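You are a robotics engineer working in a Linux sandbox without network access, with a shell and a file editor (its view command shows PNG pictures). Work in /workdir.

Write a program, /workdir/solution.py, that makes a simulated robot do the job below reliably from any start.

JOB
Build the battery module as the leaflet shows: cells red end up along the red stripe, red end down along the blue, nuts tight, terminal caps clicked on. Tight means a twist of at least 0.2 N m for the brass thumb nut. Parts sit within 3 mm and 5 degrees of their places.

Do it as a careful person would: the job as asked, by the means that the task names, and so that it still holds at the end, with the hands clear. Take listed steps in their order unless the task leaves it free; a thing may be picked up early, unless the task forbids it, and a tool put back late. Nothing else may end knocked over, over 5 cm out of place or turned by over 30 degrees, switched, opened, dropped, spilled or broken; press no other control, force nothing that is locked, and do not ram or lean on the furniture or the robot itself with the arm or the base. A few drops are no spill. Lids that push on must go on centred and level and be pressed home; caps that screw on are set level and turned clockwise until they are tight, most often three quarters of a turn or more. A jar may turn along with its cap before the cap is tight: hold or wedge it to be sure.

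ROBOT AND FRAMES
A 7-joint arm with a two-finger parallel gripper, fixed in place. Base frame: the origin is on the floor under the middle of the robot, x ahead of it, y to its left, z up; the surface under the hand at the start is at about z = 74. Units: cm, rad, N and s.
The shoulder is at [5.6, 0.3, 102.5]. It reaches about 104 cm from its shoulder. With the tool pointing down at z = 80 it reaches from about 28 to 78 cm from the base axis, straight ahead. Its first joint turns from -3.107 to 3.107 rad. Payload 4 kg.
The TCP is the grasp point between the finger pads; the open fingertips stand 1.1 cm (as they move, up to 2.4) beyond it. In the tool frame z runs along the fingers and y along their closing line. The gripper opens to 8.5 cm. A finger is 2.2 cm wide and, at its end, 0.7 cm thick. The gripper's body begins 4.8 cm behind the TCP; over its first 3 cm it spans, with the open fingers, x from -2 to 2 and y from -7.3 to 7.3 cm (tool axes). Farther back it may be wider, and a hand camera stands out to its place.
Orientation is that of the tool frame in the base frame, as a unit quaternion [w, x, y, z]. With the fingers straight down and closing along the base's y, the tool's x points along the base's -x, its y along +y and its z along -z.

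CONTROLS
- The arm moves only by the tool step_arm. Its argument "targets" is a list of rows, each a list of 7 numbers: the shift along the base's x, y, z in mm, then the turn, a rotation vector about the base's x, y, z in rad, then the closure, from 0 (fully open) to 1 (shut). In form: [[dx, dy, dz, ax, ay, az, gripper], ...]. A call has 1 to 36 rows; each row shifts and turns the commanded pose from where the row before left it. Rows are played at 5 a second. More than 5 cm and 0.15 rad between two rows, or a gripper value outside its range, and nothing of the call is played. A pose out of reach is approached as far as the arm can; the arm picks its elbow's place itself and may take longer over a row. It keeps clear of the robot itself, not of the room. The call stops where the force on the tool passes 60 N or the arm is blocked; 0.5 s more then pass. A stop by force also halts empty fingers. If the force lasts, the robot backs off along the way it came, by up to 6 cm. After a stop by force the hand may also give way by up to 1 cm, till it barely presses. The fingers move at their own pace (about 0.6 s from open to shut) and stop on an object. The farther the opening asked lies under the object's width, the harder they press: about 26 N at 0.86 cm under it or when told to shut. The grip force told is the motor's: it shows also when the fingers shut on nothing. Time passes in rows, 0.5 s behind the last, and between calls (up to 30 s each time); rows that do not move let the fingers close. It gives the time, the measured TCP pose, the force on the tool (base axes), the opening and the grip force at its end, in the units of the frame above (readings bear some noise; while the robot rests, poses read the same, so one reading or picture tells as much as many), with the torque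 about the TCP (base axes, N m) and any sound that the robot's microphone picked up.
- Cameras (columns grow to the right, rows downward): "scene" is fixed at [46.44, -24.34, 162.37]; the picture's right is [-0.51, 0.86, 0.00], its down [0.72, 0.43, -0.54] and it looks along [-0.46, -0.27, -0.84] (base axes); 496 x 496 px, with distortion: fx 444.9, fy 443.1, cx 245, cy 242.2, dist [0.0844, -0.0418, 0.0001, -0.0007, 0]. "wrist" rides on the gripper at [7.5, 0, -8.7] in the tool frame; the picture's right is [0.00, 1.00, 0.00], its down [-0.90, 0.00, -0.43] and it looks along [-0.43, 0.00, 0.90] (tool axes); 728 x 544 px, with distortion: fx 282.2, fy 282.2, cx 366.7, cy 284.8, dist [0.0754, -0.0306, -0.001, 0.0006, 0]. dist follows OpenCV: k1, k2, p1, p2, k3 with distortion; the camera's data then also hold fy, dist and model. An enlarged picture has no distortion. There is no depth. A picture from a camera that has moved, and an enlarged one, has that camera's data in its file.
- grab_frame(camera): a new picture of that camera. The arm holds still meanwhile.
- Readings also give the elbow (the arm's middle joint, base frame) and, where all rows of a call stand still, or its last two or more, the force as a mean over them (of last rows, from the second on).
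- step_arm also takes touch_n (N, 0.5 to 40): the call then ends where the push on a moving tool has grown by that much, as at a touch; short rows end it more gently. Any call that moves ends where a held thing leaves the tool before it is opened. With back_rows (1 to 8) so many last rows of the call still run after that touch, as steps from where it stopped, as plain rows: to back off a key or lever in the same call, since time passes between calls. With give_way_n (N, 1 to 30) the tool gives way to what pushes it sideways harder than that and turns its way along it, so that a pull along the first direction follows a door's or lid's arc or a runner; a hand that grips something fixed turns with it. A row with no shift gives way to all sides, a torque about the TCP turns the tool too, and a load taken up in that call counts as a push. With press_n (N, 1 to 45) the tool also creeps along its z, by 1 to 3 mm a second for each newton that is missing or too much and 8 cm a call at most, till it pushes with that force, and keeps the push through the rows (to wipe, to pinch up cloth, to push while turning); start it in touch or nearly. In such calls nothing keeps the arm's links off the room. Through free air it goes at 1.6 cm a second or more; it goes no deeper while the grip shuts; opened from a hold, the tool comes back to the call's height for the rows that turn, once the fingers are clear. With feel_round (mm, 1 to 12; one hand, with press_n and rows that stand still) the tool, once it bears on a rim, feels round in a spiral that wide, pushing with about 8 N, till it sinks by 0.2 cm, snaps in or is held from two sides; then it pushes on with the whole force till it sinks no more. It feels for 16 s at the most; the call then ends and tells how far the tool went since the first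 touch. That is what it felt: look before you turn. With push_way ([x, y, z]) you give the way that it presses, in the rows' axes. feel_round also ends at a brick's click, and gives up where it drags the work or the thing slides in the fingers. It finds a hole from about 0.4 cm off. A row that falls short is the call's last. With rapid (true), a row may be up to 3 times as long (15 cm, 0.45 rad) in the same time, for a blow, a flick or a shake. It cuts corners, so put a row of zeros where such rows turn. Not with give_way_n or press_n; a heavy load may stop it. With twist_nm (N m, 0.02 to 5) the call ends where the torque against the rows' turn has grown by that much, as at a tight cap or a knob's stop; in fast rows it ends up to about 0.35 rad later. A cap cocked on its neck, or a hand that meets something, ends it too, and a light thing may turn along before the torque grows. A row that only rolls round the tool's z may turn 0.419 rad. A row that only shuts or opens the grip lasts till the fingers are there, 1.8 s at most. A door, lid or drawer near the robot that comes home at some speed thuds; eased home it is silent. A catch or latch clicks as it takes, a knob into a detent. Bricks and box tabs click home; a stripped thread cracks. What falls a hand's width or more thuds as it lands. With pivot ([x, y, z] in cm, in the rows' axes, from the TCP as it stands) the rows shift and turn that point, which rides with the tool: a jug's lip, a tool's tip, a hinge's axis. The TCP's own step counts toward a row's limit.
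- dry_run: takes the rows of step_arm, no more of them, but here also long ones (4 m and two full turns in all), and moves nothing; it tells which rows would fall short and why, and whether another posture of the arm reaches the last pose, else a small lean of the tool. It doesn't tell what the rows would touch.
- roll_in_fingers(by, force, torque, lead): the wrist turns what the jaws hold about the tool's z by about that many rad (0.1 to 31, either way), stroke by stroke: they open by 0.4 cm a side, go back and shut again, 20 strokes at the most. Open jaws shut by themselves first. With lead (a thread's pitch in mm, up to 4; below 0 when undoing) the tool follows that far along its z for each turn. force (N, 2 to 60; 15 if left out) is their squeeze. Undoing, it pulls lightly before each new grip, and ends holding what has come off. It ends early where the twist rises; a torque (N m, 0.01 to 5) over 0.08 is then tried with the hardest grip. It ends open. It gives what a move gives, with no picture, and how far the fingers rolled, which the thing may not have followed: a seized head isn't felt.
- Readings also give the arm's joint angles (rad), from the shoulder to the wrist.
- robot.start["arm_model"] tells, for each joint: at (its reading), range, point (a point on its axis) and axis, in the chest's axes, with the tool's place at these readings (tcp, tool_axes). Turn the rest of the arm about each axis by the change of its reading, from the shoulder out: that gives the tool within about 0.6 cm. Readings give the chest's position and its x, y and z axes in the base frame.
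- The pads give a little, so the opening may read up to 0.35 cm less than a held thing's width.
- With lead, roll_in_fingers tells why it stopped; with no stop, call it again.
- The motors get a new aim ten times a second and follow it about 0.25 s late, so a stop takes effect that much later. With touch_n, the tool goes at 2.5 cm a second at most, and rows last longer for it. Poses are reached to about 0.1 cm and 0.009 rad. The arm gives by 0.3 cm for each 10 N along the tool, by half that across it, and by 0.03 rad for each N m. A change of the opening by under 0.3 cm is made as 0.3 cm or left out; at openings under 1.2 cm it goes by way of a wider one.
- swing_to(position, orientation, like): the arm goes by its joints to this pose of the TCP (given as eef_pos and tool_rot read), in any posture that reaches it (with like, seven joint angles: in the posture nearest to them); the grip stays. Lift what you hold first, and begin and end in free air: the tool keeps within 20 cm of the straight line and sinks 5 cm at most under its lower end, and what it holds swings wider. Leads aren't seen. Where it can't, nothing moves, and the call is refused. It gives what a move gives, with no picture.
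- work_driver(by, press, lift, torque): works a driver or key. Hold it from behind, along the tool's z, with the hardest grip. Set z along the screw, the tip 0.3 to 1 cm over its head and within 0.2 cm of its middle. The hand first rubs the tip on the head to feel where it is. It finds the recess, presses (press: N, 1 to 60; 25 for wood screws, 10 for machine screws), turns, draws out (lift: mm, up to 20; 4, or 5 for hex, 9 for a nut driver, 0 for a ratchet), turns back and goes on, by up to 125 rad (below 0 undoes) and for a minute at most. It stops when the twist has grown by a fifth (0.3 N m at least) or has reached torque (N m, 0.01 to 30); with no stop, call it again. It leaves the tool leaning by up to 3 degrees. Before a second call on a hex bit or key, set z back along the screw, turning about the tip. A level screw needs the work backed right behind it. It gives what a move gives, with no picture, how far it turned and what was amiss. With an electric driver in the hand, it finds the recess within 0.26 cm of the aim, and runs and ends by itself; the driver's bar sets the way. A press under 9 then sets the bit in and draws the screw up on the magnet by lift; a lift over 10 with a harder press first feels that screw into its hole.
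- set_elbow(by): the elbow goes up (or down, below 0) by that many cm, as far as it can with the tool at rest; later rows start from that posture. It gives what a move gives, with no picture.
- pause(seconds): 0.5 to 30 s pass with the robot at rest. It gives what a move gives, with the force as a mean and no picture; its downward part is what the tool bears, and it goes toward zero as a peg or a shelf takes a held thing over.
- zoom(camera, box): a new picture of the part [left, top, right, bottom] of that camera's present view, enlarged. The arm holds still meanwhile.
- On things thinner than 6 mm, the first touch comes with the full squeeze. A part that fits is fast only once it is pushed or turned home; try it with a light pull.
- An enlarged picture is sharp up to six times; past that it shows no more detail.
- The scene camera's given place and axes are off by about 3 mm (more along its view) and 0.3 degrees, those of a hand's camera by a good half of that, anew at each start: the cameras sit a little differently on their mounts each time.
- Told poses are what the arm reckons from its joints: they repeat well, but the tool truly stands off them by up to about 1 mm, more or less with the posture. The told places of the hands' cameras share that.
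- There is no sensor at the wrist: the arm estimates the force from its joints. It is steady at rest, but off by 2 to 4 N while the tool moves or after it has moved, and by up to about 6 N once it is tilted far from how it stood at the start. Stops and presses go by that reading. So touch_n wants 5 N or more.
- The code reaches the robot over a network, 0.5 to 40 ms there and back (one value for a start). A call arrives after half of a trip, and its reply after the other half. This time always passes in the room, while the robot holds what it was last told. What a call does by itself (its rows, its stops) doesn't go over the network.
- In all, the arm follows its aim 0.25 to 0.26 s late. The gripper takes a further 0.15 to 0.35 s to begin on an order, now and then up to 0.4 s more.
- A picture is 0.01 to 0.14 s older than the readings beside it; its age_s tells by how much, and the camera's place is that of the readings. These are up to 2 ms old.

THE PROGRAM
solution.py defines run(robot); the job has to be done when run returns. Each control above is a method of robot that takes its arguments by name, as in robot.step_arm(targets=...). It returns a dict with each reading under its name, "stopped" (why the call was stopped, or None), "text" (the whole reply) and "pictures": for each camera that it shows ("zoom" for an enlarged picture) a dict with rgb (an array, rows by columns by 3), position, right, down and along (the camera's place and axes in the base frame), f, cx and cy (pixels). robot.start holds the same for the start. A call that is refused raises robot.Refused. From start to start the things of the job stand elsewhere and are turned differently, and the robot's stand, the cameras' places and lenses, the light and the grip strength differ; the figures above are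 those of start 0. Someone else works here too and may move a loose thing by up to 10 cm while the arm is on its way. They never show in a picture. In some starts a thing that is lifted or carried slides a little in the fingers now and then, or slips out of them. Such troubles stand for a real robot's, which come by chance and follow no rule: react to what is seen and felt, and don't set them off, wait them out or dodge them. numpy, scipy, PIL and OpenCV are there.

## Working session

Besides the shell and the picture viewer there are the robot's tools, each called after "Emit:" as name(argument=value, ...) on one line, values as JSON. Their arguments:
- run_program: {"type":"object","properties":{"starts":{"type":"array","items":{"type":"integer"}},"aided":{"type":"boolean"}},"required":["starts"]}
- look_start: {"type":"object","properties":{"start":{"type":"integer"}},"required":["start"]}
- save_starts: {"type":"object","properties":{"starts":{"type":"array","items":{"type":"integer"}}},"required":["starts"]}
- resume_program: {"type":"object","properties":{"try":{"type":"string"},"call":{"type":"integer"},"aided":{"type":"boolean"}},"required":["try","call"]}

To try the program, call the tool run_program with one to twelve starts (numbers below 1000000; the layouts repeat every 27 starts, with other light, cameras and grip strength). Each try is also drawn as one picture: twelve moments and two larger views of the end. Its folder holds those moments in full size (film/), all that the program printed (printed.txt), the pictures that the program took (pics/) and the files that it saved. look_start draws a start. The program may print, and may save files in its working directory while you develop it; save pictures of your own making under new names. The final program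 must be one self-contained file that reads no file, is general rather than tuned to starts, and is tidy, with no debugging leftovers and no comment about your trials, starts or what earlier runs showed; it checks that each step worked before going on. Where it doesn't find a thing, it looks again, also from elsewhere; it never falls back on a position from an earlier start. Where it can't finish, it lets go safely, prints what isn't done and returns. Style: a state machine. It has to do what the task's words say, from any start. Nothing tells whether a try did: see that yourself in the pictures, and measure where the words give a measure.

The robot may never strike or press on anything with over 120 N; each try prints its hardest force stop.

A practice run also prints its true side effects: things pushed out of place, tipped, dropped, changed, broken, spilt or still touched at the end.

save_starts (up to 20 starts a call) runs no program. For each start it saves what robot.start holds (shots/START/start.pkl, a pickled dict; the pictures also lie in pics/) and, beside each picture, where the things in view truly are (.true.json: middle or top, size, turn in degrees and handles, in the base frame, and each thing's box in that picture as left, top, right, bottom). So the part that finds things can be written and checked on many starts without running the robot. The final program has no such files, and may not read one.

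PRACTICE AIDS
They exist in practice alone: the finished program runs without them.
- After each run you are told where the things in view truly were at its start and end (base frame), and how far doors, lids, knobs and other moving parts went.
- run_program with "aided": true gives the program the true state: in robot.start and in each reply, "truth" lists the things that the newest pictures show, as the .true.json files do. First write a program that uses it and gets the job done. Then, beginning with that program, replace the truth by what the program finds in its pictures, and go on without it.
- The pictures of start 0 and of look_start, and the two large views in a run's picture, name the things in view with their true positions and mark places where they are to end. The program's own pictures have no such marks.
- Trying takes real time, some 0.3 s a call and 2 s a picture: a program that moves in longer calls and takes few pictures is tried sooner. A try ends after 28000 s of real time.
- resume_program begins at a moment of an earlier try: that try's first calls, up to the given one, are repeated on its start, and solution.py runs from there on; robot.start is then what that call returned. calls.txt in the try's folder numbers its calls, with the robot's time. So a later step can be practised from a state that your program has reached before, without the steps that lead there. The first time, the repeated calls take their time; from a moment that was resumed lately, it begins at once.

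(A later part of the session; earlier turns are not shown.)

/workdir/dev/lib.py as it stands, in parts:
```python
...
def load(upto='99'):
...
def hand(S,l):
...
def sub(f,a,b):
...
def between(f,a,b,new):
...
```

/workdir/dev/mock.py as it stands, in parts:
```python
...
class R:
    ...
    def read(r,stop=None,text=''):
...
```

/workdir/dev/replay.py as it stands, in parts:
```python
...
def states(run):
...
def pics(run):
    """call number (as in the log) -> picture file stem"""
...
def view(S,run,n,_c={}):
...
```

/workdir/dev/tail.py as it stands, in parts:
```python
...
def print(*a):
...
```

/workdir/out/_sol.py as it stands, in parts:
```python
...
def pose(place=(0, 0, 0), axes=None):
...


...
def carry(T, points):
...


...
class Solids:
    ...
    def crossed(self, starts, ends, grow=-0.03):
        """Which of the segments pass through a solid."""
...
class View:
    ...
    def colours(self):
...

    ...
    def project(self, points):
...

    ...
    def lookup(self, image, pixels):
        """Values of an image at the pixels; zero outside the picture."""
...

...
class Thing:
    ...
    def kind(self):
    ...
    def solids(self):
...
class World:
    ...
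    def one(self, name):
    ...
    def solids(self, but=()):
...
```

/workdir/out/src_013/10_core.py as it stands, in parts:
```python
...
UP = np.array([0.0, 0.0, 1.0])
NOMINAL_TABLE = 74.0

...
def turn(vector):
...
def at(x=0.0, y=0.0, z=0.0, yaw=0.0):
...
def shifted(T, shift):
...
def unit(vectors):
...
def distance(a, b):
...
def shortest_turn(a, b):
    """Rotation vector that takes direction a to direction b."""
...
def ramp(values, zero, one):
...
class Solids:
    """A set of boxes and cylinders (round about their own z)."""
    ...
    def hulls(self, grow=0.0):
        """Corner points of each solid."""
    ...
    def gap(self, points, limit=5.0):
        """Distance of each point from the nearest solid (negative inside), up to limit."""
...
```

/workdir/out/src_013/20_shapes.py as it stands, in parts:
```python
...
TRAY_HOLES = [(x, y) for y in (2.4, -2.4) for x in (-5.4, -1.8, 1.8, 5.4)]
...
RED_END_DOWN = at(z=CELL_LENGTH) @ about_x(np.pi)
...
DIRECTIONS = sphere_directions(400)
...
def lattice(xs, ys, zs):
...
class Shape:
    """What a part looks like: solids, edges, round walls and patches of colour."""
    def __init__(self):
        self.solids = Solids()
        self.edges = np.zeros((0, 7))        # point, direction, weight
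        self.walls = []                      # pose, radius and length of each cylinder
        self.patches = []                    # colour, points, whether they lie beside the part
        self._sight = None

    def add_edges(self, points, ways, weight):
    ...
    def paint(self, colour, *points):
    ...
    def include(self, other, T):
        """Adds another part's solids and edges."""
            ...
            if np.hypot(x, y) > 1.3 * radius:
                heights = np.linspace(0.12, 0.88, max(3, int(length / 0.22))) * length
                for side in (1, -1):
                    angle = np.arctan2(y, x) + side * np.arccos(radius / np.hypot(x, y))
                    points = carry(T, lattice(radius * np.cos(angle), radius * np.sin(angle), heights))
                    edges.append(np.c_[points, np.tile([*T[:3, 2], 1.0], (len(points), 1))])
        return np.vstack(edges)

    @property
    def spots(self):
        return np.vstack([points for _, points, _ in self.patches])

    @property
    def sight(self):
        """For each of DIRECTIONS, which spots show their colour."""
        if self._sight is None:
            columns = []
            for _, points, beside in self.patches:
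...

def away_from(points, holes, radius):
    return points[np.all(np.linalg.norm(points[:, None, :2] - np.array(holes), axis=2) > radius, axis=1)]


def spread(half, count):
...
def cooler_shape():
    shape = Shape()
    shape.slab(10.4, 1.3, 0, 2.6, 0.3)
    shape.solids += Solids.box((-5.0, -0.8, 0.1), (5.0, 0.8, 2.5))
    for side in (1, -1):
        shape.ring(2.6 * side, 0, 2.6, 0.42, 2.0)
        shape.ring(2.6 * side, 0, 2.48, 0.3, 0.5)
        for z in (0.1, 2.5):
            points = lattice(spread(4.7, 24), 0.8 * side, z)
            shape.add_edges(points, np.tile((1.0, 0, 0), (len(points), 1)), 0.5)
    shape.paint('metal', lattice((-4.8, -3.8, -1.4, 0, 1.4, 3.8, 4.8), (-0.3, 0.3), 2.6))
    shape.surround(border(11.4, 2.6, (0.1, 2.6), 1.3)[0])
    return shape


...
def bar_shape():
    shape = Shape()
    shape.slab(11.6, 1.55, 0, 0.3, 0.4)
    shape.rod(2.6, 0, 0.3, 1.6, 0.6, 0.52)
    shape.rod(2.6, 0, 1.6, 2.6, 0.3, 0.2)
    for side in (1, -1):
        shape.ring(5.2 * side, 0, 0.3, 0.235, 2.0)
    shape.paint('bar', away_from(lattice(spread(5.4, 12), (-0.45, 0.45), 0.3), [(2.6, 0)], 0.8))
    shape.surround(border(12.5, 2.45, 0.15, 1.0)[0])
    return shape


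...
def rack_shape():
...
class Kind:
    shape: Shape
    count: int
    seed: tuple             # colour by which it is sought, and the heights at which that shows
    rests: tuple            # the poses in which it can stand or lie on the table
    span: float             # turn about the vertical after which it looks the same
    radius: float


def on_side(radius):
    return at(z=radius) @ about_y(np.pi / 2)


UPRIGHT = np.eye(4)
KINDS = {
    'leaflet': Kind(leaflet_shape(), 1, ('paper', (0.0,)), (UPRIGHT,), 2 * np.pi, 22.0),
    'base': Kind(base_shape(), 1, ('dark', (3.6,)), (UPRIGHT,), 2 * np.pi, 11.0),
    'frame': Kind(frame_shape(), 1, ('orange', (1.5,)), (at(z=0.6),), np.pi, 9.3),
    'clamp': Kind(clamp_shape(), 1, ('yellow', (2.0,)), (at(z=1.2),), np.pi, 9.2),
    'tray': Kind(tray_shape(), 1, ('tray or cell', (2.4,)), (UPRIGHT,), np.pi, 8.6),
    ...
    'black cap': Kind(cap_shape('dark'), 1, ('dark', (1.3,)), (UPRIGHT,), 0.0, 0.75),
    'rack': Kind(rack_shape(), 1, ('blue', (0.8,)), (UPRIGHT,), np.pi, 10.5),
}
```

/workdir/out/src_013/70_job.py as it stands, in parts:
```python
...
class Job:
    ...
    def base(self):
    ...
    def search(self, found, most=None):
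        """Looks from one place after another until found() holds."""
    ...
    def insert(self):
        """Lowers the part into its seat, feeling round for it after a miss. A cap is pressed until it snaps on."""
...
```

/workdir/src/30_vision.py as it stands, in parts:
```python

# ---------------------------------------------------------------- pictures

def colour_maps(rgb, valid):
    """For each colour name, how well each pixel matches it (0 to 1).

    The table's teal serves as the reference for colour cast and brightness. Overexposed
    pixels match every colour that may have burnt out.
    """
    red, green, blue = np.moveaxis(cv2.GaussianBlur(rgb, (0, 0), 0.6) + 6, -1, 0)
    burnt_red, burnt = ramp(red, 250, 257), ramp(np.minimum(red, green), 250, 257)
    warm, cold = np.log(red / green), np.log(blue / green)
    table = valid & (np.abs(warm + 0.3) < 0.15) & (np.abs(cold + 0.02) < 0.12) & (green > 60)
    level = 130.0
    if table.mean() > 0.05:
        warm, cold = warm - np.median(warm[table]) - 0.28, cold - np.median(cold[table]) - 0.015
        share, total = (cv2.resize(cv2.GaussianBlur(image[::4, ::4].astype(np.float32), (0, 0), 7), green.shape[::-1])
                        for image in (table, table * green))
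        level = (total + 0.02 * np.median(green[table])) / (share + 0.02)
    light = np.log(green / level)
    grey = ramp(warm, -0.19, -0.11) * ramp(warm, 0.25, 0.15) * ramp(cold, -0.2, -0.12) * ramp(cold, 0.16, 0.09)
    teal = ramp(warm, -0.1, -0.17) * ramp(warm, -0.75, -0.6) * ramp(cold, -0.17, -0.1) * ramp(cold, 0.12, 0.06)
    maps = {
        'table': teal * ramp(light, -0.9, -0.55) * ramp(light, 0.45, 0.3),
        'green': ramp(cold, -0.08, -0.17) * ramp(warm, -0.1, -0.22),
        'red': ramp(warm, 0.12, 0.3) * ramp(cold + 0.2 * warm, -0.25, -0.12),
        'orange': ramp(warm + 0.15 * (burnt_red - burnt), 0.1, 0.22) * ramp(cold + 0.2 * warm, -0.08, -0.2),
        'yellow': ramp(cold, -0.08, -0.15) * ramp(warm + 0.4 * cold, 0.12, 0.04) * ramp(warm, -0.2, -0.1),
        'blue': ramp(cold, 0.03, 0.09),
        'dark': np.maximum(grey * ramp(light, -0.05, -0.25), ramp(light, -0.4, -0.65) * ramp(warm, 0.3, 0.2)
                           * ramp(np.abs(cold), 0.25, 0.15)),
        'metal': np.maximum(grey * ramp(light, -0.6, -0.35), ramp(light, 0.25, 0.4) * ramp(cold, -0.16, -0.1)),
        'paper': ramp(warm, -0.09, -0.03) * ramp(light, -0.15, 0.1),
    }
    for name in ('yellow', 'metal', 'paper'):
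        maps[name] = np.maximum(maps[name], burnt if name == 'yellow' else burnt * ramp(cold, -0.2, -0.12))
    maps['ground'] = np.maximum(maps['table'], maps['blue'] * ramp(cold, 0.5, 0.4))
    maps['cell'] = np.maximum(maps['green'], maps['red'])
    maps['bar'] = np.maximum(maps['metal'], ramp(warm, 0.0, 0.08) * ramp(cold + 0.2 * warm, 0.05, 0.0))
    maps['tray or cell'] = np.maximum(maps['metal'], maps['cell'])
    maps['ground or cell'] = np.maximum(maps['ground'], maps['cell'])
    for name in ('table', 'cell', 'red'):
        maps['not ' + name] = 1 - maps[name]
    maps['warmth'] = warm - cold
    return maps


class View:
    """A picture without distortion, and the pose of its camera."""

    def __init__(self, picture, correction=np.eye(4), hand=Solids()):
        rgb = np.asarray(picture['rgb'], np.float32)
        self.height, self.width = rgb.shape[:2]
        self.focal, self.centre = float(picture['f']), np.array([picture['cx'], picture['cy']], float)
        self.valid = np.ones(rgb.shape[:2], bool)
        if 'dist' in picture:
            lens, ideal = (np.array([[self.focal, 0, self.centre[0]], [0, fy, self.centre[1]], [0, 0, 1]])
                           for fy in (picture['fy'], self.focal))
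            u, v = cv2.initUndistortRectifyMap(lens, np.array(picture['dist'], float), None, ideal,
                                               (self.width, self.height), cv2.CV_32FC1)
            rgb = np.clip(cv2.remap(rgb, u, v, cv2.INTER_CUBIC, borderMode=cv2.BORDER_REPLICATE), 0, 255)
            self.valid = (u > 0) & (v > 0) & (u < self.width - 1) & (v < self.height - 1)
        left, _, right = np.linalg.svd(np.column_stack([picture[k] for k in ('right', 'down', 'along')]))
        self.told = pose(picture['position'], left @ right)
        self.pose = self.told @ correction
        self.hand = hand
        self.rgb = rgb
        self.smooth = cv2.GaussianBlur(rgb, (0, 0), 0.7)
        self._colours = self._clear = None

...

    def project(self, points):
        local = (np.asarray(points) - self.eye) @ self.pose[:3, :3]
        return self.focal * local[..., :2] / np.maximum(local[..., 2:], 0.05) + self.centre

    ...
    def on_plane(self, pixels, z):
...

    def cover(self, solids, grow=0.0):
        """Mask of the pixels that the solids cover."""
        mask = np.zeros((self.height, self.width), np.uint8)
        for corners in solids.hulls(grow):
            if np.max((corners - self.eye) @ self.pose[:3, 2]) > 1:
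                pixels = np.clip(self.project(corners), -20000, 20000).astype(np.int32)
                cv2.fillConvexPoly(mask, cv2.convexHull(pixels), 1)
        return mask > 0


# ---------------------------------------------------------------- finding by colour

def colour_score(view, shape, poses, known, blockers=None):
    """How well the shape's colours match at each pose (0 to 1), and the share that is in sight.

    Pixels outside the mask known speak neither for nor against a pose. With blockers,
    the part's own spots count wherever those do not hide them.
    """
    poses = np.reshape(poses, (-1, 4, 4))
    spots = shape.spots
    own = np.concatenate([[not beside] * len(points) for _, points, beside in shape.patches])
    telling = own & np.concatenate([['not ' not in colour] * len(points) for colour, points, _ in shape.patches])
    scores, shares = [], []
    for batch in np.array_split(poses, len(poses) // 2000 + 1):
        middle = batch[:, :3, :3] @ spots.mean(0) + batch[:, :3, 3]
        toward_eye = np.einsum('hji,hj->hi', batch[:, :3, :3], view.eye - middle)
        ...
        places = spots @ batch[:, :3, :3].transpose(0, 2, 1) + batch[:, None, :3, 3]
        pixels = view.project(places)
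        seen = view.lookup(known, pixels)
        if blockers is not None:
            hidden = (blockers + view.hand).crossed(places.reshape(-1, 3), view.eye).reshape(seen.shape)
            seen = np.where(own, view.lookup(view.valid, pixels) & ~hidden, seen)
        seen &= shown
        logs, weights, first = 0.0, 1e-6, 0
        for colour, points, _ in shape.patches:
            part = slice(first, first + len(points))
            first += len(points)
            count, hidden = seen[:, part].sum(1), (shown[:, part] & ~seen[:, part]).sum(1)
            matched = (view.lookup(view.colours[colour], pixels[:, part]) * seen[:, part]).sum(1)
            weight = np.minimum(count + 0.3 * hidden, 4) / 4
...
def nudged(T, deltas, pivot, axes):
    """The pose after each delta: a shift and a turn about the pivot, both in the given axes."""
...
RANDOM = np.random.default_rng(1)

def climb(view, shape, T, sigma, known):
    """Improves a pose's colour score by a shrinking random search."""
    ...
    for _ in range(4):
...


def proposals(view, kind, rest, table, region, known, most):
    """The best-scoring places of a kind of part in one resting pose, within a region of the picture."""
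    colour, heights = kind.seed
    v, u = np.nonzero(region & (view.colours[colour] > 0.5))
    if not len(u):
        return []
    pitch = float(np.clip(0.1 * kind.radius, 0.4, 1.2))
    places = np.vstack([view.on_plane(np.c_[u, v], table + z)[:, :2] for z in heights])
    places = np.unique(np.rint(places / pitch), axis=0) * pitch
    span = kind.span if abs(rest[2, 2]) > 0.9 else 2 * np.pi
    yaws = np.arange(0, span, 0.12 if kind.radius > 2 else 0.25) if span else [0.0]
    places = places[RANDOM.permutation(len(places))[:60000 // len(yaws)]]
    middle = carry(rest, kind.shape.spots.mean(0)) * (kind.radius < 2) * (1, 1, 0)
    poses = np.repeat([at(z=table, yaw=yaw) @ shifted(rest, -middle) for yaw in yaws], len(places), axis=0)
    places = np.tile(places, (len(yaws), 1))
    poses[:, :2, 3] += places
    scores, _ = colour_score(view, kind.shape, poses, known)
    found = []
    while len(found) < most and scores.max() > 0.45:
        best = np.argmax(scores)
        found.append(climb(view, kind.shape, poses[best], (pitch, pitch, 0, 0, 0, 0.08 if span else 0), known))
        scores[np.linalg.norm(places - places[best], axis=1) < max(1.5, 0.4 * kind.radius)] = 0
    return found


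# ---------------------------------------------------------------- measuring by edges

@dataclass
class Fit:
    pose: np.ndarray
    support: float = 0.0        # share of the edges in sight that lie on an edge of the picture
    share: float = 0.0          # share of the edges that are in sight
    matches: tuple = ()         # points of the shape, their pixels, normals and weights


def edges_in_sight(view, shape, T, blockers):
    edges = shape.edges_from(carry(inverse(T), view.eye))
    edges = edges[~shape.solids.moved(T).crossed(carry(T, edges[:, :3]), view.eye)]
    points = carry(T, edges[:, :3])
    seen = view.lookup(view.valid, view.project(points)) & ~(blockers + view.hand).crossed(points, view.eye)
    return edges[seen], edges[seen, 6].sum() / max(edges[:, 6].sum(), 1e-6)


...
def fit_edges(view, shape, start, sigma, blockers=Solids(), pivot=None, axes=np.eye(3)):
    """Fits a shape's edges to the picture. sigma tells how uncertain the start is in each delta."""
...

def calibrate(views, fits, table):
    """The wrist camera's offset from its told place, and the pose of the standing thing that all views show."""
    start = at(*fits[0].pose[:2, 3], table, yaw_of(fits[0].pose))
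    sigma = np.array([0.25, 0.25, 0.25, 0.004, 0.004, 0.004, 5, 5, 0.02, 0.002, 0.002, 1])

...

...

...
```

```bash
cd /workdir && python - <<'E'
import sys,glob; sys.path.insert(0,'dev')
from lib import *
import replay
S=load('40')
for r in sorted(glob.glob('runs/013_start*')):
    st=replay.states(r); ps=replay.pics(r); ns=[n for n in st if 'wrist' in ps[n] and sum(a=='nut' for a,_ in st[n]['mounted'])>=1][:6:2]
    A=[];B=[]
    for n in ns:
        v,w,s=replay.view(S,r,n); b=w.one('base'); x=np.log(v.smooth+6); t=np.median(x[(v.colours['table']>.6)&v.clear],0); y=x-t
        f=np.dstack([y[...,0]-y[...,1]-.28,y[...,2]-y[...,1]-.015,y[...,1]])
        for p in w.mounted:
            if p.name in('nut','clamp'):
                P=S.carry(b.pose@p.pose,p.kind.shape.patches[0][1]); P=P[~(w.solids()+v.hand).crossed(P+(0,0,.02),v.eye)]
                uv=v.project(P); uv=uv[v.lookup(v.clear,uv)].round().astype(int); (A if p.name=='nut' else B).extend(f[uv[:,1],uv[:,0]])
    if A: print(r[14:],'nut',*np.percentile(A,[15,50,85],axis=0).T.round(2),'clamp',*np.percentile(B,[15,85],axis=0).T.round(2))
E
```

```text
1 nut [0.16 0.25 0.27] [-1.15 -1.07 -0.73] [-0.33 -0.24  0.38] clamp [0.05 0.06] [-0.33 -0.26] [0.26 0.56]
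11 nut [0.12 0.24 0.26] [-1.19 -0.95 -0.63] [-0.34 -0.24  0.57] clamp [0.05 0.06] [-0.32 -0.26] [0.29 0.59]
12 nut [0.14 0.23 0.25] [-1.12 -1.08 -0.56] [-0.27 -0.22 -0.05] clamp [-0.04  0.04] [-0.3  -0.21] [0.35 0.61]
27 nut [0.14 0.25 0.25] [-1.15 -1.12 -0.61] [-0.35 -0.28 -0.16] clamp [0.04 0.05] [-0.34 -0.3 ] [0.17 0.4 ]
29 nut [0.02 0.23 0.25] [-1.14 -0.94 -0.22] [-0.44 -0.26  0.72] clamp [0.03 0.05] [-0.33 -0.28] [0.25 0.51]
30 nut [0.1  0.24 0.26] [-1.17 -1.14 -0.57] [-0.36 -0.3  -0.03] clamp [0.02 0.05] [-0.32 -0.22] [0.23 0.61]
4 nut [0.15 0.25 0.26] [-1.16 -1.13 -0.64] [-0.4  -0.32 -0.14] clamp [0.04 0.05] [-0.33 -0.27] [0.19 0.62]
5 nut [0.14 0.23 0.23] [-1.18 -1.13 -0.64] [-0.41 -0.38 -0.21] clamp [0.   0.02] [-0.32 -0.3 ] [0.22 0.37]
6 nut [0.13 0.25 0.28] [-1.17 -1.01 -0.61] [-0.32 -0.24 -0.14] clamp [0.05 0.06] [-0.34 -0.26] [0.18 0.62]
8 nut [0.13 0.25 0.27] [-1.15 -1.03 -0.52] [-0.29 -0.17 -0.05] clamp [0.06 0.07] [-0.32 -0.25] [0.26 0.43]
```

```bash
cd /workdir && cp -r src out/src_pre4 && python - <<'E'
import sys; sys.path.insert(0,'dev')
from lib import *
# ---- shapes
between('20_shapes.py',"    @property\n    def spots(self):","def away_from",'''    @functools.cached_property
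    def skin(self):
        return self.solids.skin(0.6)

    @functools.cached_property
    def spots(self):
        return np.vstack([points for _, points, _ in self.patches])

    @functools.cached_property
    def sight(self):
        """For each of DIRECTIONS, which spots show their colour."""
        columns = []
        for _, points, beside in self.patches:
            starts, rays = np.tile(points, (len(DIRECTIONS), 1)), np.repeat(DIRECTIONS * 60, len(points), 0)
            if beside:
                hidden = self.solids.crossed(starts - rays, starts + rays, 0.2)
            else:
                hidden = self.solids.crossed(starts + rays / 120, starts + rays, 0.15)
            columns.append(~hidden.reshape(len(DIRECTIONS), -1))
        return np.hstack(columns)


''')
sub('20_shapes.py',"        self._sight = None\n","")
sub('20_shapes.py',"""    shape.paint('metal', lattice((-4.8, -3.8, -1.4, 0, 1.4, 3.8, 4.8), (-0.3, 0.3), 2.6))
""","""    shape.paint('metal', lattice((-4.8, -3.8, -1.4, 0, 1.4, 3.8, 4.8), (-0.3, 0.3), (0, 2.6)))
    shape.paint('pad', lattice(spread(4.4, 6), (-0.8, 0.8), (0.7, 1.9)))
""")
sub('20_shapes.py',"""    shape.paint('bar', away_from(lattice(spread(5.4, 12), (-0.45, 0.45), 0.3), [(2.6, 0)], 0.8))
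""","""    shape.paint('bar', away_from(lattice(spread(5.4, 12), (-0.45, 0.45), (0, 0.3)), [(2.6, 0)], 0.8))
""")
E
python - <<'E'
import sys,glob; sys.path.insert(0,'/workdir/dev')
from lib import *
import replay
S=load('40')
for r in sorted(glob.glob('/workdir/runs/013_start*'))[:8]:
    st=replay.states(r); ps=replay.pics(r); ns=[n for n in st if 'wrist' in ps[n]][:7]
    A=[]
    for n in ns[1:]:
        v,w,s=replay.view(S,r,n); p=w.one('cooler')
        if not p: continue
        x=np.log(v.smooth+6); t=np.median(x[(v.colours['table']>.6)&v.clear],0); y=x-t
        f=np.dstack([y[...,0]-y[...,1]-.28,y[...,2]-y[...,1]-.015,y[...,1]])
        P=S.carry(p.pose,p.kind.shape.patches[1][1]); P=P[~(w.solids()+v.hand).crossed(P,v.eye)]
        if len(P): uv=v.project(P); uv=uv[v.lookup(v.clear,uv)].round().astype(int); A.extend(f[uv[:,1],uv[:,0]])
    if A: print(r[-3:],*np.percentile(A,[15,50,85],axis=0).T.round(2))
E
grep -n "align cooling" -A6 runs/013_start1/log.txt | grep fit | head -2
```

```text
rt1 [-0.27 -0.26 -0.05] [-0.    0.2   0.22] [-0.55 -0.39  0.43]
t11 [-0.21 -0.18 -0.15] [0.11 0.15 0.2 ] [-0.3  -0.17  0.04]
t12 [-0.23 -0.19 -0.07] [0.   0.02 0.08] [-0.28  0.06  0.49]
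t27 [-0.27 -0.26 -0.14] [0.06 0.22 0.23] [-0.15 -0.05  0.04]
t29 [-0.31 -0.25 -0.24] [0.08 0.21 0.22] [-0.59 -0.33 -0.2 ]
t30 [-0.23 -0.14 -0.02] [0.05 0.12 0.18] [-0.57  0.    0.67]
t34 [-0.26 -0.22 -0.03] [0.03 0.13 0.21] [-0.56 -0.32  0.27]
39-[27 44s]    fit 27 cooler sup 0.91 sh 1.00 d [ 0.025  0.007 -0.009] r [ 0.    -0.002 -0.001] at [63.06  -4.347 78.979]
40-[27 44s]    fit 27 cooler sup 0.91 sh 1.00 d [ 0.061  0.005 -0.052] r [ 0.003  0.004 -0.001] at [63.069 -4.391 79.021]
```

```bash
cd /workdir && python - <<'E'
import sys; sys.path.insert(0,'dev')
from lib import *
sub('20_shapes.py',"(-0.45, 0.45), (0, 0.3)), [(2.6, 0)]","(-0.45, 0.45), 0.3), [(2.6, 0)]")
sub('20_shapes.py',"shape.paint('pad', lattice","shape.paint('metal or blue', lattice")
sub('20_shapes.py',"""    'rack': Kind(rack_shape(), 1, ('blue', (0.8,)), (UPRIGHT,), np.pi, 10.5),
}""","""    'rack': Kind(rack_shape(), 1, ('blue', (0.8,)), (UPRIGHT,), np.pi, 10.5),
}

# The colour by which a part is sought when it has gone astray, then the patches that look like it.
HUES = {
    'cooler': ('metal or blue', 'metal', 'blue', 'bar'),
    'cell': ('green',),
    'frame': ('orange', 'bar'),
    'bar': ('bar', 'metal', 'orange'),
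    'clamp': ('yellow',),
    'nut': ('brass',),
    'red cap': ('red',),
    'black cap': ('dark',),
}""")
# ---- vision
between('30_vision.py',"def colour_maps","    light = np.log",'''def colour_maps(rgb, valid, balance=(0.0, 0.0, 130.0)):
    """For each colour name, how well each pixel matches it (0 to 1).

    The table's teal serves as the reference for colour cast and brightness; where little of it
    shows, the given balance does. Overexposed pixels match every colour that may have burnt out.
    """
    red, green, blue = np.moveaxis(cv2.GaussianBlur(rgb, (0, 0), 0.6) + 6, -1, 0)
    burnt_red, burnt = ramp(red, 250, 257), ramp(np.minimum(red, green), 250, 257)
    warm, cold = np.log(red / green), np.log(blue / green)
    table = valid & (np.abs(warm + 0.3) < 0.15) & (np.abs(cold + 0.02) < 0.12) & (green > 60)
    level = balance[2]
    if table.mean() > 0.15:
        balance = np.median(warm[table]) + 0.28, np.median(cold[table]) + 0.015, np.median(green[table])
        share, total = (cv2.resize(cv2.GaussianBlur(image[::4, ::4].astype(np.float32), (0, 0), 7), green.shape[::-1])
                        for image in (table, table * green))
        level = (total + 0.02 * balance[2]) / (share + 0.02)
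    warm, cold = warm - balance[0], cold - balance[1]
''')
between('30_vision.py',"    for name in ('yellow', 'metal', 'paper')","class View",'''    maps['brass'] = maps['yellow'] * ramp(cold, -0.38, -0.5)
    maps['yellow'] = np.maximum(maps['yellow'], burnt)
    for name in ('metal', 'paper'):
        maps[name] = np.maximum(maps[name], burnt * ramp(cold, -0.2, -0.12))
    maps['ground'] = np.maximum(maps['table'], maps['blue'] * ramp(cold, 0.5, 0.4))
    maps['cell'] = np.maximum(maps['green'], maps['red'])
    maps['bar'] = np.maximum(maps['metal'], ramp(warm, 0.0, 0.08) * ramp(cold + 0.2 * warm, 0.05, 0.0))
    return Colours(maps, warmth=warm - cold, balance=balance)


class Colours(dict):
    """Colour maps that also answer to names like 'not red' and 'metal or blue'."""

    def __missing__(self, name):
        if name.startswith('not '):
            self[name] = 1 - self[name[4:]]
        else:
            first, second = name.split(' or ')
            self[name] = np.maximum(self[first], self[second])
        return self[name]


''')
import re
s=open('src/20_shapes.py').read().replace("'tray or cell'","'metal or cell'"); open('src/20_shapes.py','w').write(s)
sub('30_vision.py',"def colour_maps(rgb, valid, balance=(0.0, 0.0, 130.0)):","def colour_maps(rgb, valid, balance):")
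sub('30_vision.py',"hand=Solids()):\n        rgb","hand=Solids(), balance=NEUTRAL):\n        rgb")
sub('30_vision.py',"# ---------------------------------------------------------------- pictures\n\n","# ---------------------------------------------------------------- pictures\n\nNEUTRAL = (0.0, 0.0, 130.0)     # colour cast toward red and toward blue, and the table's brightness\n\n\n")
between('30_vision.py',"        self.hand = hand\n","    def project",'''        self.hand, self.balance = hand, balance
        self.rgb = rgb
        self.smooth = cv2.GaussianBlur(rgb, (0, 0), 0.7)

    @property
    def eye(self):
        return self.pose[:3, 3]

    @functools.cached_property
    def colours(self):
        return colour_maps(self.rgb, self.valid, self.balance)

    @functools.cached_property
    def clear(self):
        """Mask of the pixels that show something other than the hand."""
        v, u = np.mgrid[1.5:self.height + 1.5:4, 1.5:self.width + 1.5:4]
        ends = self.eye + 40 * self.rays(np.c_[u.ravel(), v.ravel()])
        hidden = self.hand.crossed(self.eye, ends, 0.15).reshape(u.shape)
        return self.valid & ~hidden.repeat(4, 0).repeat(4, 1)[:self.height, :self.width]

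    def axes_toward(self, point):
        """Axes whose z runs along the line of sight to a point."""
        return turn(shortest_turn(self.pose[:3, 2], point - self.eye)) @ self.pose[:3, :3]

''')
between('30_vision.py',"    def cover(self","# ---------------------------------------------------------------- finding by colour",'''    def fill(self, mask, corners, value):
        """Paints the outline of a convex body into a mask."""
        if np.max((corners - self.eye) @ self.pose[:3, 2]) > 1:
            pixels = np.clip(self.project(corners), -20000, 20000).astype(np.int32)
            cv2.fillConvexPoly(mask, cv2.convexHull(pixels), int(value))

    def cover(self, solids, grow=0.0):
        """Mask of the pixels that the solids cover."""
        mask = np.zeros((self.height, self.width), np.uint8)
        for corners in solids.hulls(grow):
            self.fill(mask, corners, 1)
        return mask > 0


''')
sub('30_vision.py',"def colour_score(view, shape, poses, known, blockers=None):","def colour_score(view, shape, poses, known, ground=None, blockers=None):")
sub('30_vision.py',"""    Pixels outside the mask known speak neither for nor against a pose. With blockers,
    the part's own spots count wherever those do not hide them.
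""","""    Pixels outside the mask known speak neither for nor against a pose. ground is the colour
    expected beside the part, if not the usual one. With blockers, the part's own spots count
    wherever those do not hide them.
""")
sub('30_vision.py',"""        for colour, points, _ in shape.patches:
            part = slice""","""        for colour, points, beside in shape.patches:
            colour = ground if beside and ground else colour
            part = slice""")
between('30_vision.py',"def climb(","def proposals",'''def climb(view, shape, T, sigma, known, ground=None, axes=np.eye(3)):
    """Improves a pose's colour score by a shrinking random search."""
    pivot = carry(T, shape.spots.mean(0))
    mean, sigma = np.zeros(6), np.array(sigma, float)
    for _ in range(4):
        deltas = mean + sigma * RANDOM.standard_normal((150, 6))
        scores, _ = colour_score(view, shape, nudged(T, deltas, pivot, axes), known, ground)
        best = deltas[np.argsort(-scores)[:15]]
        mean, sigma = best.mean(0), best.std(0) + 0.15 * sigma
    return nudged(T, mean, pivot, axes)[0]


def seed_places(view, mask, heights, pitch):
    """Where the pixels of a mask lie on planes at these heights, thinned out and shuffled."""
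    v, u = np.nonzero(mask)
    places = np.vstack([view.on_plane(np.c_[u, v], z)[:, :2] for z in heights])
    return RANDOM.permutation(np.unique(np.rint(places / pitch), axis=0) * pitch)


''')
between('30_vision.py',"    colour, heights = kind.seed\n","# ---------------------------------------------------------------- measuring",'''    colour, heights = kind.seed
    span = kind.span if abs(rest[2, 2]) > 0.9 else 2 * np.pi
    yaws = np.arange(0, span, 0.12 if kind.radius > 2 else 0.25) if span else [0.0]
    seeds = region & (view.colours[colour] > 0.5)
    places = seed_places(view, seeds, table + np.array(heights), kind.pitch)[:60000 // len(yaws)]
    if not len(places):
        return []
    middle = carry(rest, kind.shape.spots.mean(0)) * (kind.radius < 2) * (1, 1, 0)
    poses = np.repeat([at(z=table, yaw=yaw) @ shifted(rest, -middle) for yaw in yaws], len(places), axis=0)
    places = np.tile(places, (len(yaws), 1))
    poses[:, :2, 3] += places
    scores, _ = colour_score(view, kind.shape, poses, known)
    sigma, found = (kind.pitch, kind.pitch, 0, 0, 0, 0.08 if span else 0), []
    while len(found) < most and scores.max() > 0.45:
        best = np.argmax(scores)
        found.append(climb(view, kind.shape, poses[best], sigma, known))
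        scores[np.linalg.norm(places - places[best], axis=1) < max(1.5, 0.7 * kind.radius)] = 0
    return found


def stray_proposals(view, kind, colour, table, solids, region, known, most, variety):
    """The best-scoring poses of a part that may lie in any attitude, on the table or on the solids.

    With variety, several attitudes are proposed for the same place.
    """
    places = seed_places(view, region & known & (view.colours[colour] > 0.5), [table], kind.pitch)[:1200]
    if not len(places):
        return []
    feet = np.c_[places, np.full(len(places), table)]
    slopes, heights = (view.eye - feet) / (view.eye[2] - table), np.arange(0, 12, 0.25)
    gaps = np.minimum(solids.gap(feet[:, None] + slopes[:, None] * heights[:, None], 1.5), heights)
    middle, halves = kind.shape.solids.poses[0, :3, 3], kind.shape.solids.halves[0]
    free = (gaps >= halves.min() - 0.1) & (np.minimum.accumulate(gaps[:, ::-1], axis=1)[:, ::-1] >= 0)
    rays, levels = np.nonzero(free[:, 1:] & ~free[:, :-1])
    if not len(rays):
        return []
    count = min(50000, 1000 * len(rays))
    pick = RANDOM.integers(len(rays), size=count)
    angles = RANDOM.normal(0, (10, 0.25, 0.35), (count, 3)) + np.outer(RANDOM.integers(4, size=count), UP * np.pi / 2)
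    poses = np.tile(np.eye(4), (count, 1, 1))
    poses[:, :3, :3] = Rotation.from_euler('ZYX', angles).as_matrix()
    drop = -(poses[:, 2, :3] @ (np.vstack(kind.shape.solids.hulls()) - middle).T).min(1)
    height = np.maximum(heights[levels[pick] + 1] + RANDOM.random(count) * (drop - halves.min()), drop)
    middles = feet[rays[pick]] + slopes[rays[pick]] * height[:, None]
    poses[:, :3, 3] = middles - poses[:, :3, :3] @ middle
    scores, _ = colour_score(view, kind.shape, poses, known, 'not ' + colour)
    sigma, found = np.array([0.7 * kind.pitch] * 2 + [0.3] + [0.25 / halves.max() ** 0.5] * 3), []
    while len(found) < most and scores.max() > 0.5:
        best = np.argmax(scores)
        found.append(climb(view, kind.shape, poses[best], sigma, known, 'not ' + colour, view.axes_toward(middles[best])))
        near = np.linalg.norm(middles - middles[best], axis=1) < max(1.2, 0.5 * halves.max())
        agreement = (poses[:, :3, :3] * poses[best, :3, :3]).sum(1)[:, 0 if kind.span else 2:]
        scores[near & (agreement.min(1) > (0.9 if variety else -2))] = 0
    return found


''')
sub('20_shapes.py',"""    radius: float

""","""    radius: float

    @property
    def pitch(self):
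        \"\"\"Spacing of the places at which it is sought.\"\"\"
        return float(np.clip(0.1 * self.radius, 0.4, 1.2))

""")
E
cat > src/40_world.py <<'E'


# ---------------------------------------------------------------- what lies where

SHOULDER = np.array([6.0, 0.0, 102.5])
OWN_SPACE = 45.0            # radius round the shoulder in which nothing stands but the table
SEARCH_ORDER = (['leaflet'], ['base'], ['frame', 'clamp'], ['tray'], ['cell'], ['cooler', 'bar'], ['nut'],
                ['red cap'], ['rack'], ['black cap'])


def reach_of(point):
    return float(np.hypot(point[0] - SHOULDER[0], point[1] - SHOULDER[1]))


def bearing_of(point):
    return float(np.arctan2(point[1] - SHOULDER[1], point[0] - SHOULDER[0]))


def outward(point):
    return unit((point - SHOULDER) * (1, 1, 0))


def convincing(colour, fit):
    return colour > 0.65 and fit.support > 0.3 and colour + fit.support > 1.28


@dataclass(eq=False)
class Thing:
    name: str
    pose: np.ndarray
    warmth: float = 0.0         # how coppery it has looked
    merit: float = 0.0          # how well it matched when last seen
    sharpness: float = 0.0      # pixels per cm of the picture that it was last measured in
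    showing: float = 0.0        # how well it matches in the newest picture
    askew: bool = False         # it is in none of its usual resting poses
    sure: bool = False          # its attitude is beyond doubt

    @property
    def kind(self):
        return KINDS[self.name]

    @property
    def solids(self):
        return self.kind.shape.solids.moved(self.pose)

    @property
    def skin(self):
        return carry(self.pose, self.kind.shape.skin)

    @property
    def middle(self):
        return carry(self.pose, self.kind.shape.solids.poses[0, :3, 3])


class Ground:
    """A map of the table's top, in squares of 1 cm. Walls and clutter lie outside of what it knows."""
    CORNER = np.array([-80, -85])

    def __init__(self):
        self.grid = lattice(np.arange(175) + self.CORNER[0], np.arange(171) + self.CORNER[1], TABLE).reshape(171, 175, 3)
        self.bare = np.zeros(self.grid.shape[:2], bool)
        self.inland = self.beyond = None

    @staticmethod
    def depths(mask):
        return cv2.distanceTransform(mask.astype(np.uint8), cv2.DIST_L2, 5)

    def update(self, view, solids):
        pixels = view.project(self.grid)
        seen = view.lookup(view.clear & ~view.cover(solids, 0.8), pixels)
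        seen &= np.linalg.norm(self.grid[..., :2] - view.eye[:2], axis=2) < 1.3 * (view.eye[2] - TABLE)
        self.bare[seen] = view.lookup(cv2.dilate(view.colours['table'], np.ones((3, 3))), pixels)[seen] > 0.4
        top = (self.bare | (solids.gap(self.grid, 3.0) < 3.0)).astype(np.uint8)
        top = cv2.morphologyEx(top, cv2.MORPH_CLOSE, np.ones((11, 11), np.uint8)) > 0
        self.inland = self.depths(top)
        self.beyond = self.depths(~top & (np.linalg.norm(self.grid[..., :2] - SHOULDER[:2], axis=2) > OWN_SPACE))

    def values(self, image, points):
        x, y = np.clip(np.rint(np.reshape(points, (-1, 3))[:, :2] - self.CORNER), 0, (174, 170)).astype(int).T
        return image[y, x]

    def margin(self, points):
        """How far the points are from the edge of the known table top."""
        return self.values(self.inland, points)

    def overhang(self, points):
        """How far the points stand out over what is not known to be free."""
        return float(self.values(self.beyond, points).max())

    def bare_spots(self, vacated):
        """Places on the table, and the radius of bare table round each; the vacated solids count as gone."""
        room = self.depths(self.bare | (vacated.gap(self.grid, 3.0) < 2.0))
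        return self.grid[room > 2], room[room > 2]


class World:
    """The things on the table, kept up to date from pictures."""

    def __init__(self):
        self.ground = Ground()
        self.things = []            # all that is on the table, the base included
        self.mounted = []           # parts of the module, with poses in the base's frame
        self.held = None
        self.wanted = None          # name of the kind of part that is sought in every attitude
        self.hints = []             # poses near which a part of that kind may have come to rest
        self.mirages = []           # places at which one only seemed to be

    def all(self, name):
        return [thing for thing in self.things if thing.name == name]

    def one(self, name):
        return next(iter(self.all(name)), None)

    def expected(self, name):
        """How many things of a kind should be on the table."""
        return KINDS[name].count - sum(thing.name == name for thing in self.mounted + [self.held] if thing)

    def missing(self, name):
        return max(0, self.expected(name) - len(self.all(name)))

    def unsure(self):
        return [thing for thing in self.all(self.wanted) if not thing.sure]

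    def drop(self, things):
        self.things = [thing for thing in self.things if thing not in things]

    def shape_of(self, thing):
        """The thing's shape; that of the base includes what is mounted on it."""
        if thing.name != 'base' or not self.mounted:
            return thing.kind.shape
        shape = Shape()
        shape.include(thing.kind.shape, np.eye(4))
        for part in self.mounted:
            shape.include(part.kind.shape, part.pose)
        return shape

    def pieces(self):
        """All things and mounted parts, each where it is in the room."""
        parts = [Thing(part.name, base.pose @ part.pose) for base in self.all('base') for part in self.mounted]
        return self.things + parts + ([self.held] if self.held else [])

    def solids(self, but=()):
        return sum((piece.solids for piece in self.pieces() if piece not in but), Solids())

    def surroundings(self, thing):
        """The solids of all that is not the thing, or mounted on it."""
        others = self.things + [self.held] if thing.name == 'base' else self.pieces()
        return sum((other.solids for other in others if other and other is not thing), Solids())

    # ---- one thing

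    def measure(self, view, thing, slack, blockers, either_way=True):
        """Fits a thing near its pose. It rests on the table, unless it is askew or on the rack."""
        axes, spin = np.eye(3), min(0.1, 0.4 * slack / thing.kind.radius ** 0.5) if thing.kind.span else 0
        if thing.askew:
            axes, spin = view.axes_toward(thing.middle), 0.5 * min(slack, 0.5) / thing.solids.halves.max() ** 0.5
            sigma = [0.5 * slack, 0.5 * slack, 1.4 * slack, spin, spin, spin]
        elif thing.name in ('frame', 'clamp'):
            sigma = [slack, slack, slack, 0.25 * slack, 0.15 * slack, spin]
        else:
            sigma = [slack, slack, 0, 0, 0, 0.2 * slack if abs(thing.pose[2, 2]) < 0.5 else spin]
        starts = [thing.pose] + ([thing.pose @ at(yaw=np.pi)] if thing.name == 'bar' and either_way else [])
        fits = [fit_edges(view, self.shape_of(thing), start, np.array(sigma), blockers, axes=axes) for start in starts]
        return max(fits, key=lambda fit: fit.support)

    @staticmethod
    def note_warmth(view, bar, T):
        spots = view.project(carry(T, bar.kind.shape.patches[0][1]))
        warmth = view.lookup(view.colours['warmth'], spots)[view.lookup(view.clear, spots)]
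        if len(warmth) > 8:
            bar.warmth = max(bar.warmth, float(np.percentile(warmth, 70)))

    def telling(self, view, thing):
        """Mask of the pixels in which no other known thing has the colour of this one."""
        others = [piece for piece in self.pieces() if piece is not thing]
        patches = [(carry(other.pose, points), colour in HUES[thing.name]) for other in others
                   for colour, points, beside in other.kind.shape.patches if not beside and 'not ' not in colour]
        alike = np.zeros(view.clear.shape, np.uint8)
        margin = lattice((-0.6, 0.6), (-0.6, 0.6), (-0.8, 0.1))
        for points, matches in sorted(patches, key=lambda patch: round(patch[0][:, 2].mean(), 1)):
            view.fill(alike, (points[:, None] + margin * matches).reshape(-1, 3), matches)
        twins = sum((other.solids for other in others if other.name in (thing.name, 'leaflet')), Solids())
        return view.clear & (alike == 0) & ~view.cover(twins, 0.1)

    def judge(self, view, thing, T, known=None):
        """Colour score of a thing at a pose, and the share of it that is in sight."""
        others = self.solids(but=[thing])
        if known is None:
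            known = self.telling(view, thing) if thing.askew else view.clear & ~view.cover(others, 0.1)
        ground = 'not ' + HUES[thing.name][0] if thing.askew else None
        (score,), (share,) = colour_score(view, thing.kind.shape, T, known, ground, others)
        return score, share

    def confirm(self, view, thing):
        """Measures a thing anew. True: it is there; False: it is gone; None: the picture leaves a doubt."""
        score, share = self.judge(view, thing, thing.pose)
        thing.showing = 0.0
        if share < 0.35:
            return None
        fit = self.measure(view, thing, 0.35, self.surroundings(thing), either_way=not thing.askew)
        fitted, _ = self.judge(view, thing, fit.pose)
        sharpness = view.sharpness(thing.middle) * fit.share
        if convincing(fitted, fit):
            if thing.name == 'bar':
                self.note_warmth(view, thing, fit.pose)
            thing.showing = fitted + fit.support + 0.4 * share
            thing.merit = max(thing.merit, thing.showing)
            moved = distance(fit.pose[:3, 3], thing.pose[:3, 3]) > 0.4 and fitted > score + 0.05
            if moved or sharpness > 0.7 * thing.sharpness:
                thing.pose, thing.sharpness = fit.pose, sharpness
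            return True if fit.support > 0.72 or thing.name in ('cell', 'base') else None
        colour, telling = max(score, fitted), sharpness > min(10.0, 0.7 * thing.sharpness)
        gone = colour < 0.3 or (telling and fit.support < 0.7 and (colour < 0.5 or fit.support < 0.25))
        return False if share > 0.5 and gone else None

    def plausible(self, thing):
        if thing.name == 'leaflet':
            return reach_of(thing.pose[:3, 3]) > 65 and thing.pose[:3, 1] @ outward(thing.pose[:3, 3]) > 0.8
        if thing.name == self.wanted and any(distance(thing.middle, place) < 1.5 for place in self.mirages):
            return False
        if not thing.askew:
            return True
        height = thing.skin[:, 2].min() - TABLE
        twins = [other for other in self.pieces() if other.name == thing.name]
        return (height > -0.6 and min(height, self.solids().gap(thing.skin).min()) < 0.9
                and all(distance(thing.middle, twin.middle) > 1.3 for twin in twins))

    def accept(self, view, thing, fit, known=None):
        """Rates a newly fitted thing. Tells whether it matches well enough."""
        thing.pose = fit.pose
        if fit.support < 0.3 or not self.plausible(thing):
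            return False
        score, share = self.judge(view, thing, fit.pose, known)
        thing.merit = score + fit.support + 0.4 * share - 0.1 * thing.askew
        thing.sharpness, thing.showing = view.sharpness(thing.middle) * fit.share, fit.support
        if thing.name == 'bar':
            self.note_warmth(view, thing, fit.pose)
        return convincing(score, fit) and share > (0.25 if thing.name in ('leaflet', 'rack') else 0.45)

    # ---- the whole picture

    @staticmethod
    def table_region(view):
        """Mask of the table top within the arm's working range."""
        table = ((view.colours['table'] > 0.6) & view.clear).astype(np.uint8)
        table = cv2.morphologyEx(table, cv2.MORPH_OPEN, np.ones((9, 9), np.uint8))
        region = np.zeros_like(table)
        if table.any():
            cv2.fillConvexPoly(region, cv2.convexHull(cv2.findNonZero(table)), 1)
        v, u = np.nonzero(region)
        region[v, u] = np.linalg.norm(view.on_plane(np.c_[u, v], TABLE)[:, :2] - SHOULDER[:2], axis=1) < 104
        return (region > 0) & view.clear

    def seek(self, view, name, region):
        """Things in their usual resting poses that match where the picture shows something unknown."""
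        kind, tray, solids = KINDS[name], self.one('tray'), self.solids()
        known = view.clear & ~view.cover(solids, 0.1)
        starts = [start for rest in kind.rests
                  for start in proposals(view, kind, rest, region & known, known, 2 * self.missing(name) + 1)]
        if name == 'cell' and tray:
            holes = [tray.pose @ at(x, y, 0.4) for x, y in TRAY_HOLES]
            starts = [start for start in starts if tray.solids.gap(carry(start, UP * 3.25) - UP * 2) > 0]
            starts += [hole @ rest for hole in holes for rest in (UPRIGHT, RED_END_DOWN)
                       if all(distance(cell.middle[:2], hole[:2, 3]) > 1.5 for cell in self.all('cell'))]
        things = [Thing(name, start) for start in starts]
        return [thing for thing in things
                if self.accept(view, thing, self.measure(view, thing, 0.8 if name == 'frame' else 0.25, solids), known)]

    def seek_strays(self, view, region, hints, close=False):
        """Parts of the wanted kind that match in any attitude, also on top of other things."""
        name, solids = self.wanted, self.solids()
        known = self.telling(view, Thing(name, np.eye(4)))
        starts = stray_proposals(view, KINDS[name], HUES[name][0], solids, region, known, 30 if close else 6, close)
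        found = []
        for start, slack in [(start, 0.5) for start in starts] + [(hint, slack) for hint in hints for slack in (0.4, 1.5)]:
            thing = Thing(name, start, askew=True)
            thing.pose = self.measure(view, thing, slack, solids).pose
            if self.accept(view, thing, self.measure(view, thing, 0.3, solids, either_way=False), known):
                found.append(thing)
        return found

    @staticmethod
    def same_place(view, a, b):
        if a.name == b.name == 'cell' and not (a.askew or b.askew):
            return distance(a.middle, b.middle) < 1.6
        covers = view.cover(a.solids), view.cover(b.solids)
        return (covers[0] & covers[1]).sum() > 0.4 * min(covers[0].sum(), covers[1].sum())

    def admit(self, view, old, new):
        """Takes in the best matches, as far as there are such parts and each has a place of its own."""
        kept = []
        for thing in sorted(old + new, key=lambda thing: -thing.merit):
            rivals = [other for other in kept if thing in new or other in new]
            if self.missing(thing.name) and not any(self.same_place(view, thing, other) for other in rivals):
                kept.append(thing)
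                self.things.append(thing)

    def update(self, view):
        """Checks what is known against a picture and takes in what is new.

        Things that the picture leaves in doubt compete with what is found in it.
        """
        doubted = []
        for thing in list(self.things):
            there = self.confirm(view, thing)
            if there is False:
                self.things.remove(thing)
            elif there is None and not (thing.askew and thing.sure):
                doubted.append(thing)
        region = self.table_region(view)
        for names in SEARCH_ORDER:
            old = [thing for thing in doubted if thing.name in names]
            self.drop(old)
            new = [thing for name in filter(self.expected, names) for thing in self.seek(view, name, region)]
            for thing in old:
                near = [other for other in new if other.name == thing.name and distance(other.middle, thing.middle) < 14]
                thing.merit -= 0.3 if any(other.merit > thing.showing + 0.1 for other in near) else 0.01
                for other in near:
                    if distance(other.middle, thing.middle) < 1.5 and other.pose[:3, 2] @ thing.pose[:3, 2] > 0.9:
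                        other.warmth, other.sure = max(other.warmth, thing.warmth), thing.sure
            old += [thing for thing in self.things if thing.name in names]
            self.drop(old)
            self.admit(view, old, new)
        if self.wanted and (self.missing(self.wanted) or self.unsure()):
            old = self.unsure()
            self.drop(old)
            self.admit(view, old, self.seek_strays(view, region, self.hints))
        self.ground.update(view, self.solids())

    def pinpoint(self, view, thing):
        """Settles in an enlarged picture how an unsure part lies, or that it is not there."""
        self.things.remove(thing)
        found = self.seek(view, thing.name, view.clear) + self.seek_strays(view, view.clear, [thing.pose] + self.hints, True)
        best = max(found, key=lambda other: other.merit, default=None)
        if best and best.showing > 0.45:
            best.sure, best.warmth = True, max(best.warmth, thing.warmth)
            self.things.append(best)
        else:
            self.mirages.append(thing.middle)
E
python - <<'E'
import sys,re; sys.path.insert(0,'/workdir/dev')
from lib import *
sub('10_core.py',"NOMINAL_TABLE = 74.0","TABLE = 74.0")
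s=open('/workdir/src/30_vision.py').read()
for a,b in [("rest, table, region","rest, region"),("table + np.array(heights)","TABLE + np.array(heights)"),("at(z=table, yaw=yaw)","at(z=TABLE, yaw=yaw)"),("colour, table, solids","colour, solids"),("[table], kind.pitch","[TABLE], kind.pitch"),("np.full(len(places), table)","np.full(len(places), TABLE)"),("(view.eye[2] - table)","(view.eye[2] - TABLE)"),("def calibrate(views, fits, table)","def calibrate(views, fits)"),("[:2, 3], table, yaw_of","[:2, 3], TABLE, yaw_of")]:
    assert s.count(a)==1,a; s=s.replace(a,b)
open('/workdir/src/30_vision.py','w').write(s)
E
time python dev/t_start.py | cut -c1-150 | tail -42
```

```text
65 5 miss bar[  9 -66]; FALSE cell[ 71 -34]; FALSE bar[ 56 -91]
67 0 FALSE cell[ 43 -40]
81 2 FALSE bar[ 76 -72]
82 6 FALSE cell[62 23]; FALSE cell[61 19]; FALSE cell[66 15]
85 0 FALSE cell[ 66 -37]; FALSE cell[ 70 -35]; FALSE cell[ 62 -37]; FALSE cell[ 41 -28]; FALSE bar[ 70 -45]; FALSE cooler[ 70 -34]
86 4 FALSE cell[42 13]; FALSE cell[71 14]
87 5 FALSE bar[ 58 -42]
88 9 FALSE cell[71 23]; FALSE bar[90 50]
89 4 FALSE cell[ 61 -44]; FALSE cell[ 60 -38]
90 6 FALSE cell[ 21 -44]
91 4 FALSE cell[ 37 -40]; FALSE cell[ 67 -43]; FALSE cell[ 64 -37]; FALSE cell[ 55 -47]; FALSE cell[ 60 -47]
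92 4 FALSE cooler[ 62 -30]
93 4 FALSE cell[47 20]; FALSE cell[72 37]
94 5 miss cell[ 59 -32]; FALSE cell[ 43 -39]; FALSE bar[ 75 -53]; FALSE black cap[ 63 -28]
108 6 FALSE cell[ 35 -61]; FALSE cell[ 31 -62]
109 7 FALSE clamp[ 75 -29]
110 1 FALSE cell[ 29 -40]
111 1 FALSE cell[ 47 -27]
112 6 miss bar[ 13 -60]
113 3 FALSE cell[66 15]
115 2 FALSE clamp[ 71 -35]; FALSE cell[66 14]; FALSE bar[95 37]
116 4 miss bar[ 46 -34]; FALSE bar[ 61 -74]
117 9 FALSE bar[ 47 -86]
118 5 FALSE cell[ 65 -42]
119 4 FALSE cell[ 28 -49]; FALSE cooler[ 57 -35]
120 8 FALSE bar[90 52]; FALSE bar[80 16]
135 6 FALSE cell[ 21 -49]; FALSE cell[ 27 -68]
136 5 miss bar[ 57 -30]; FALSE cell[62 24]; FALSE cell[67 16]; FALSE cell[62 20]; FALSE cell[67 20]; FALSE bar[60 14]
137 4 FALSE cell[ 61 -26]; FALSE cell[ 60 -30]; FALSE cell[ 66 -23]
139 3 FALSE cooler[ 69 -55]
141 4 miss bar[ 25 -56]
142 9 FALSE bar[ 83 -22]
144 8 miss bar[  6 -35]; FALSE bar[ 48 -86]; FALSE bar[ 48 -94]
145 3 FALSE cell[ 37 -39]
146 2 FALSE cell[ 70 -36]; FALSE bar[103 -31]; FALSE black cap[ 40 -24]
147 2 FALSE cell[69 33]; FALSE bar[73 -3]; FALSE black cap[75 -1]
148 0 FALSE cell[ 63 -34]; FALSE bar[ 82 -54]; FALSE red cap[ 58 -42]
163 6 FALSE clamp[ 72 -32]; FALSE cell[66 11]
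164 5 FALSE cell[ 28 -41]
165 6 miss bar[ 28 -44]; FALSE cooler[ 28 -44]
visible 431 miss 11 false 141
[(66, np.float64(1.0)), (76, np.float64(1.0)), (79, np.float64(0.97)), (82, np.float64(0.97)), (83, np.float64(0.93)), (83, np.float64(0.99)), (84, np
real	3m19.285s
user	6m33.937s
sys	0m1.073s
```

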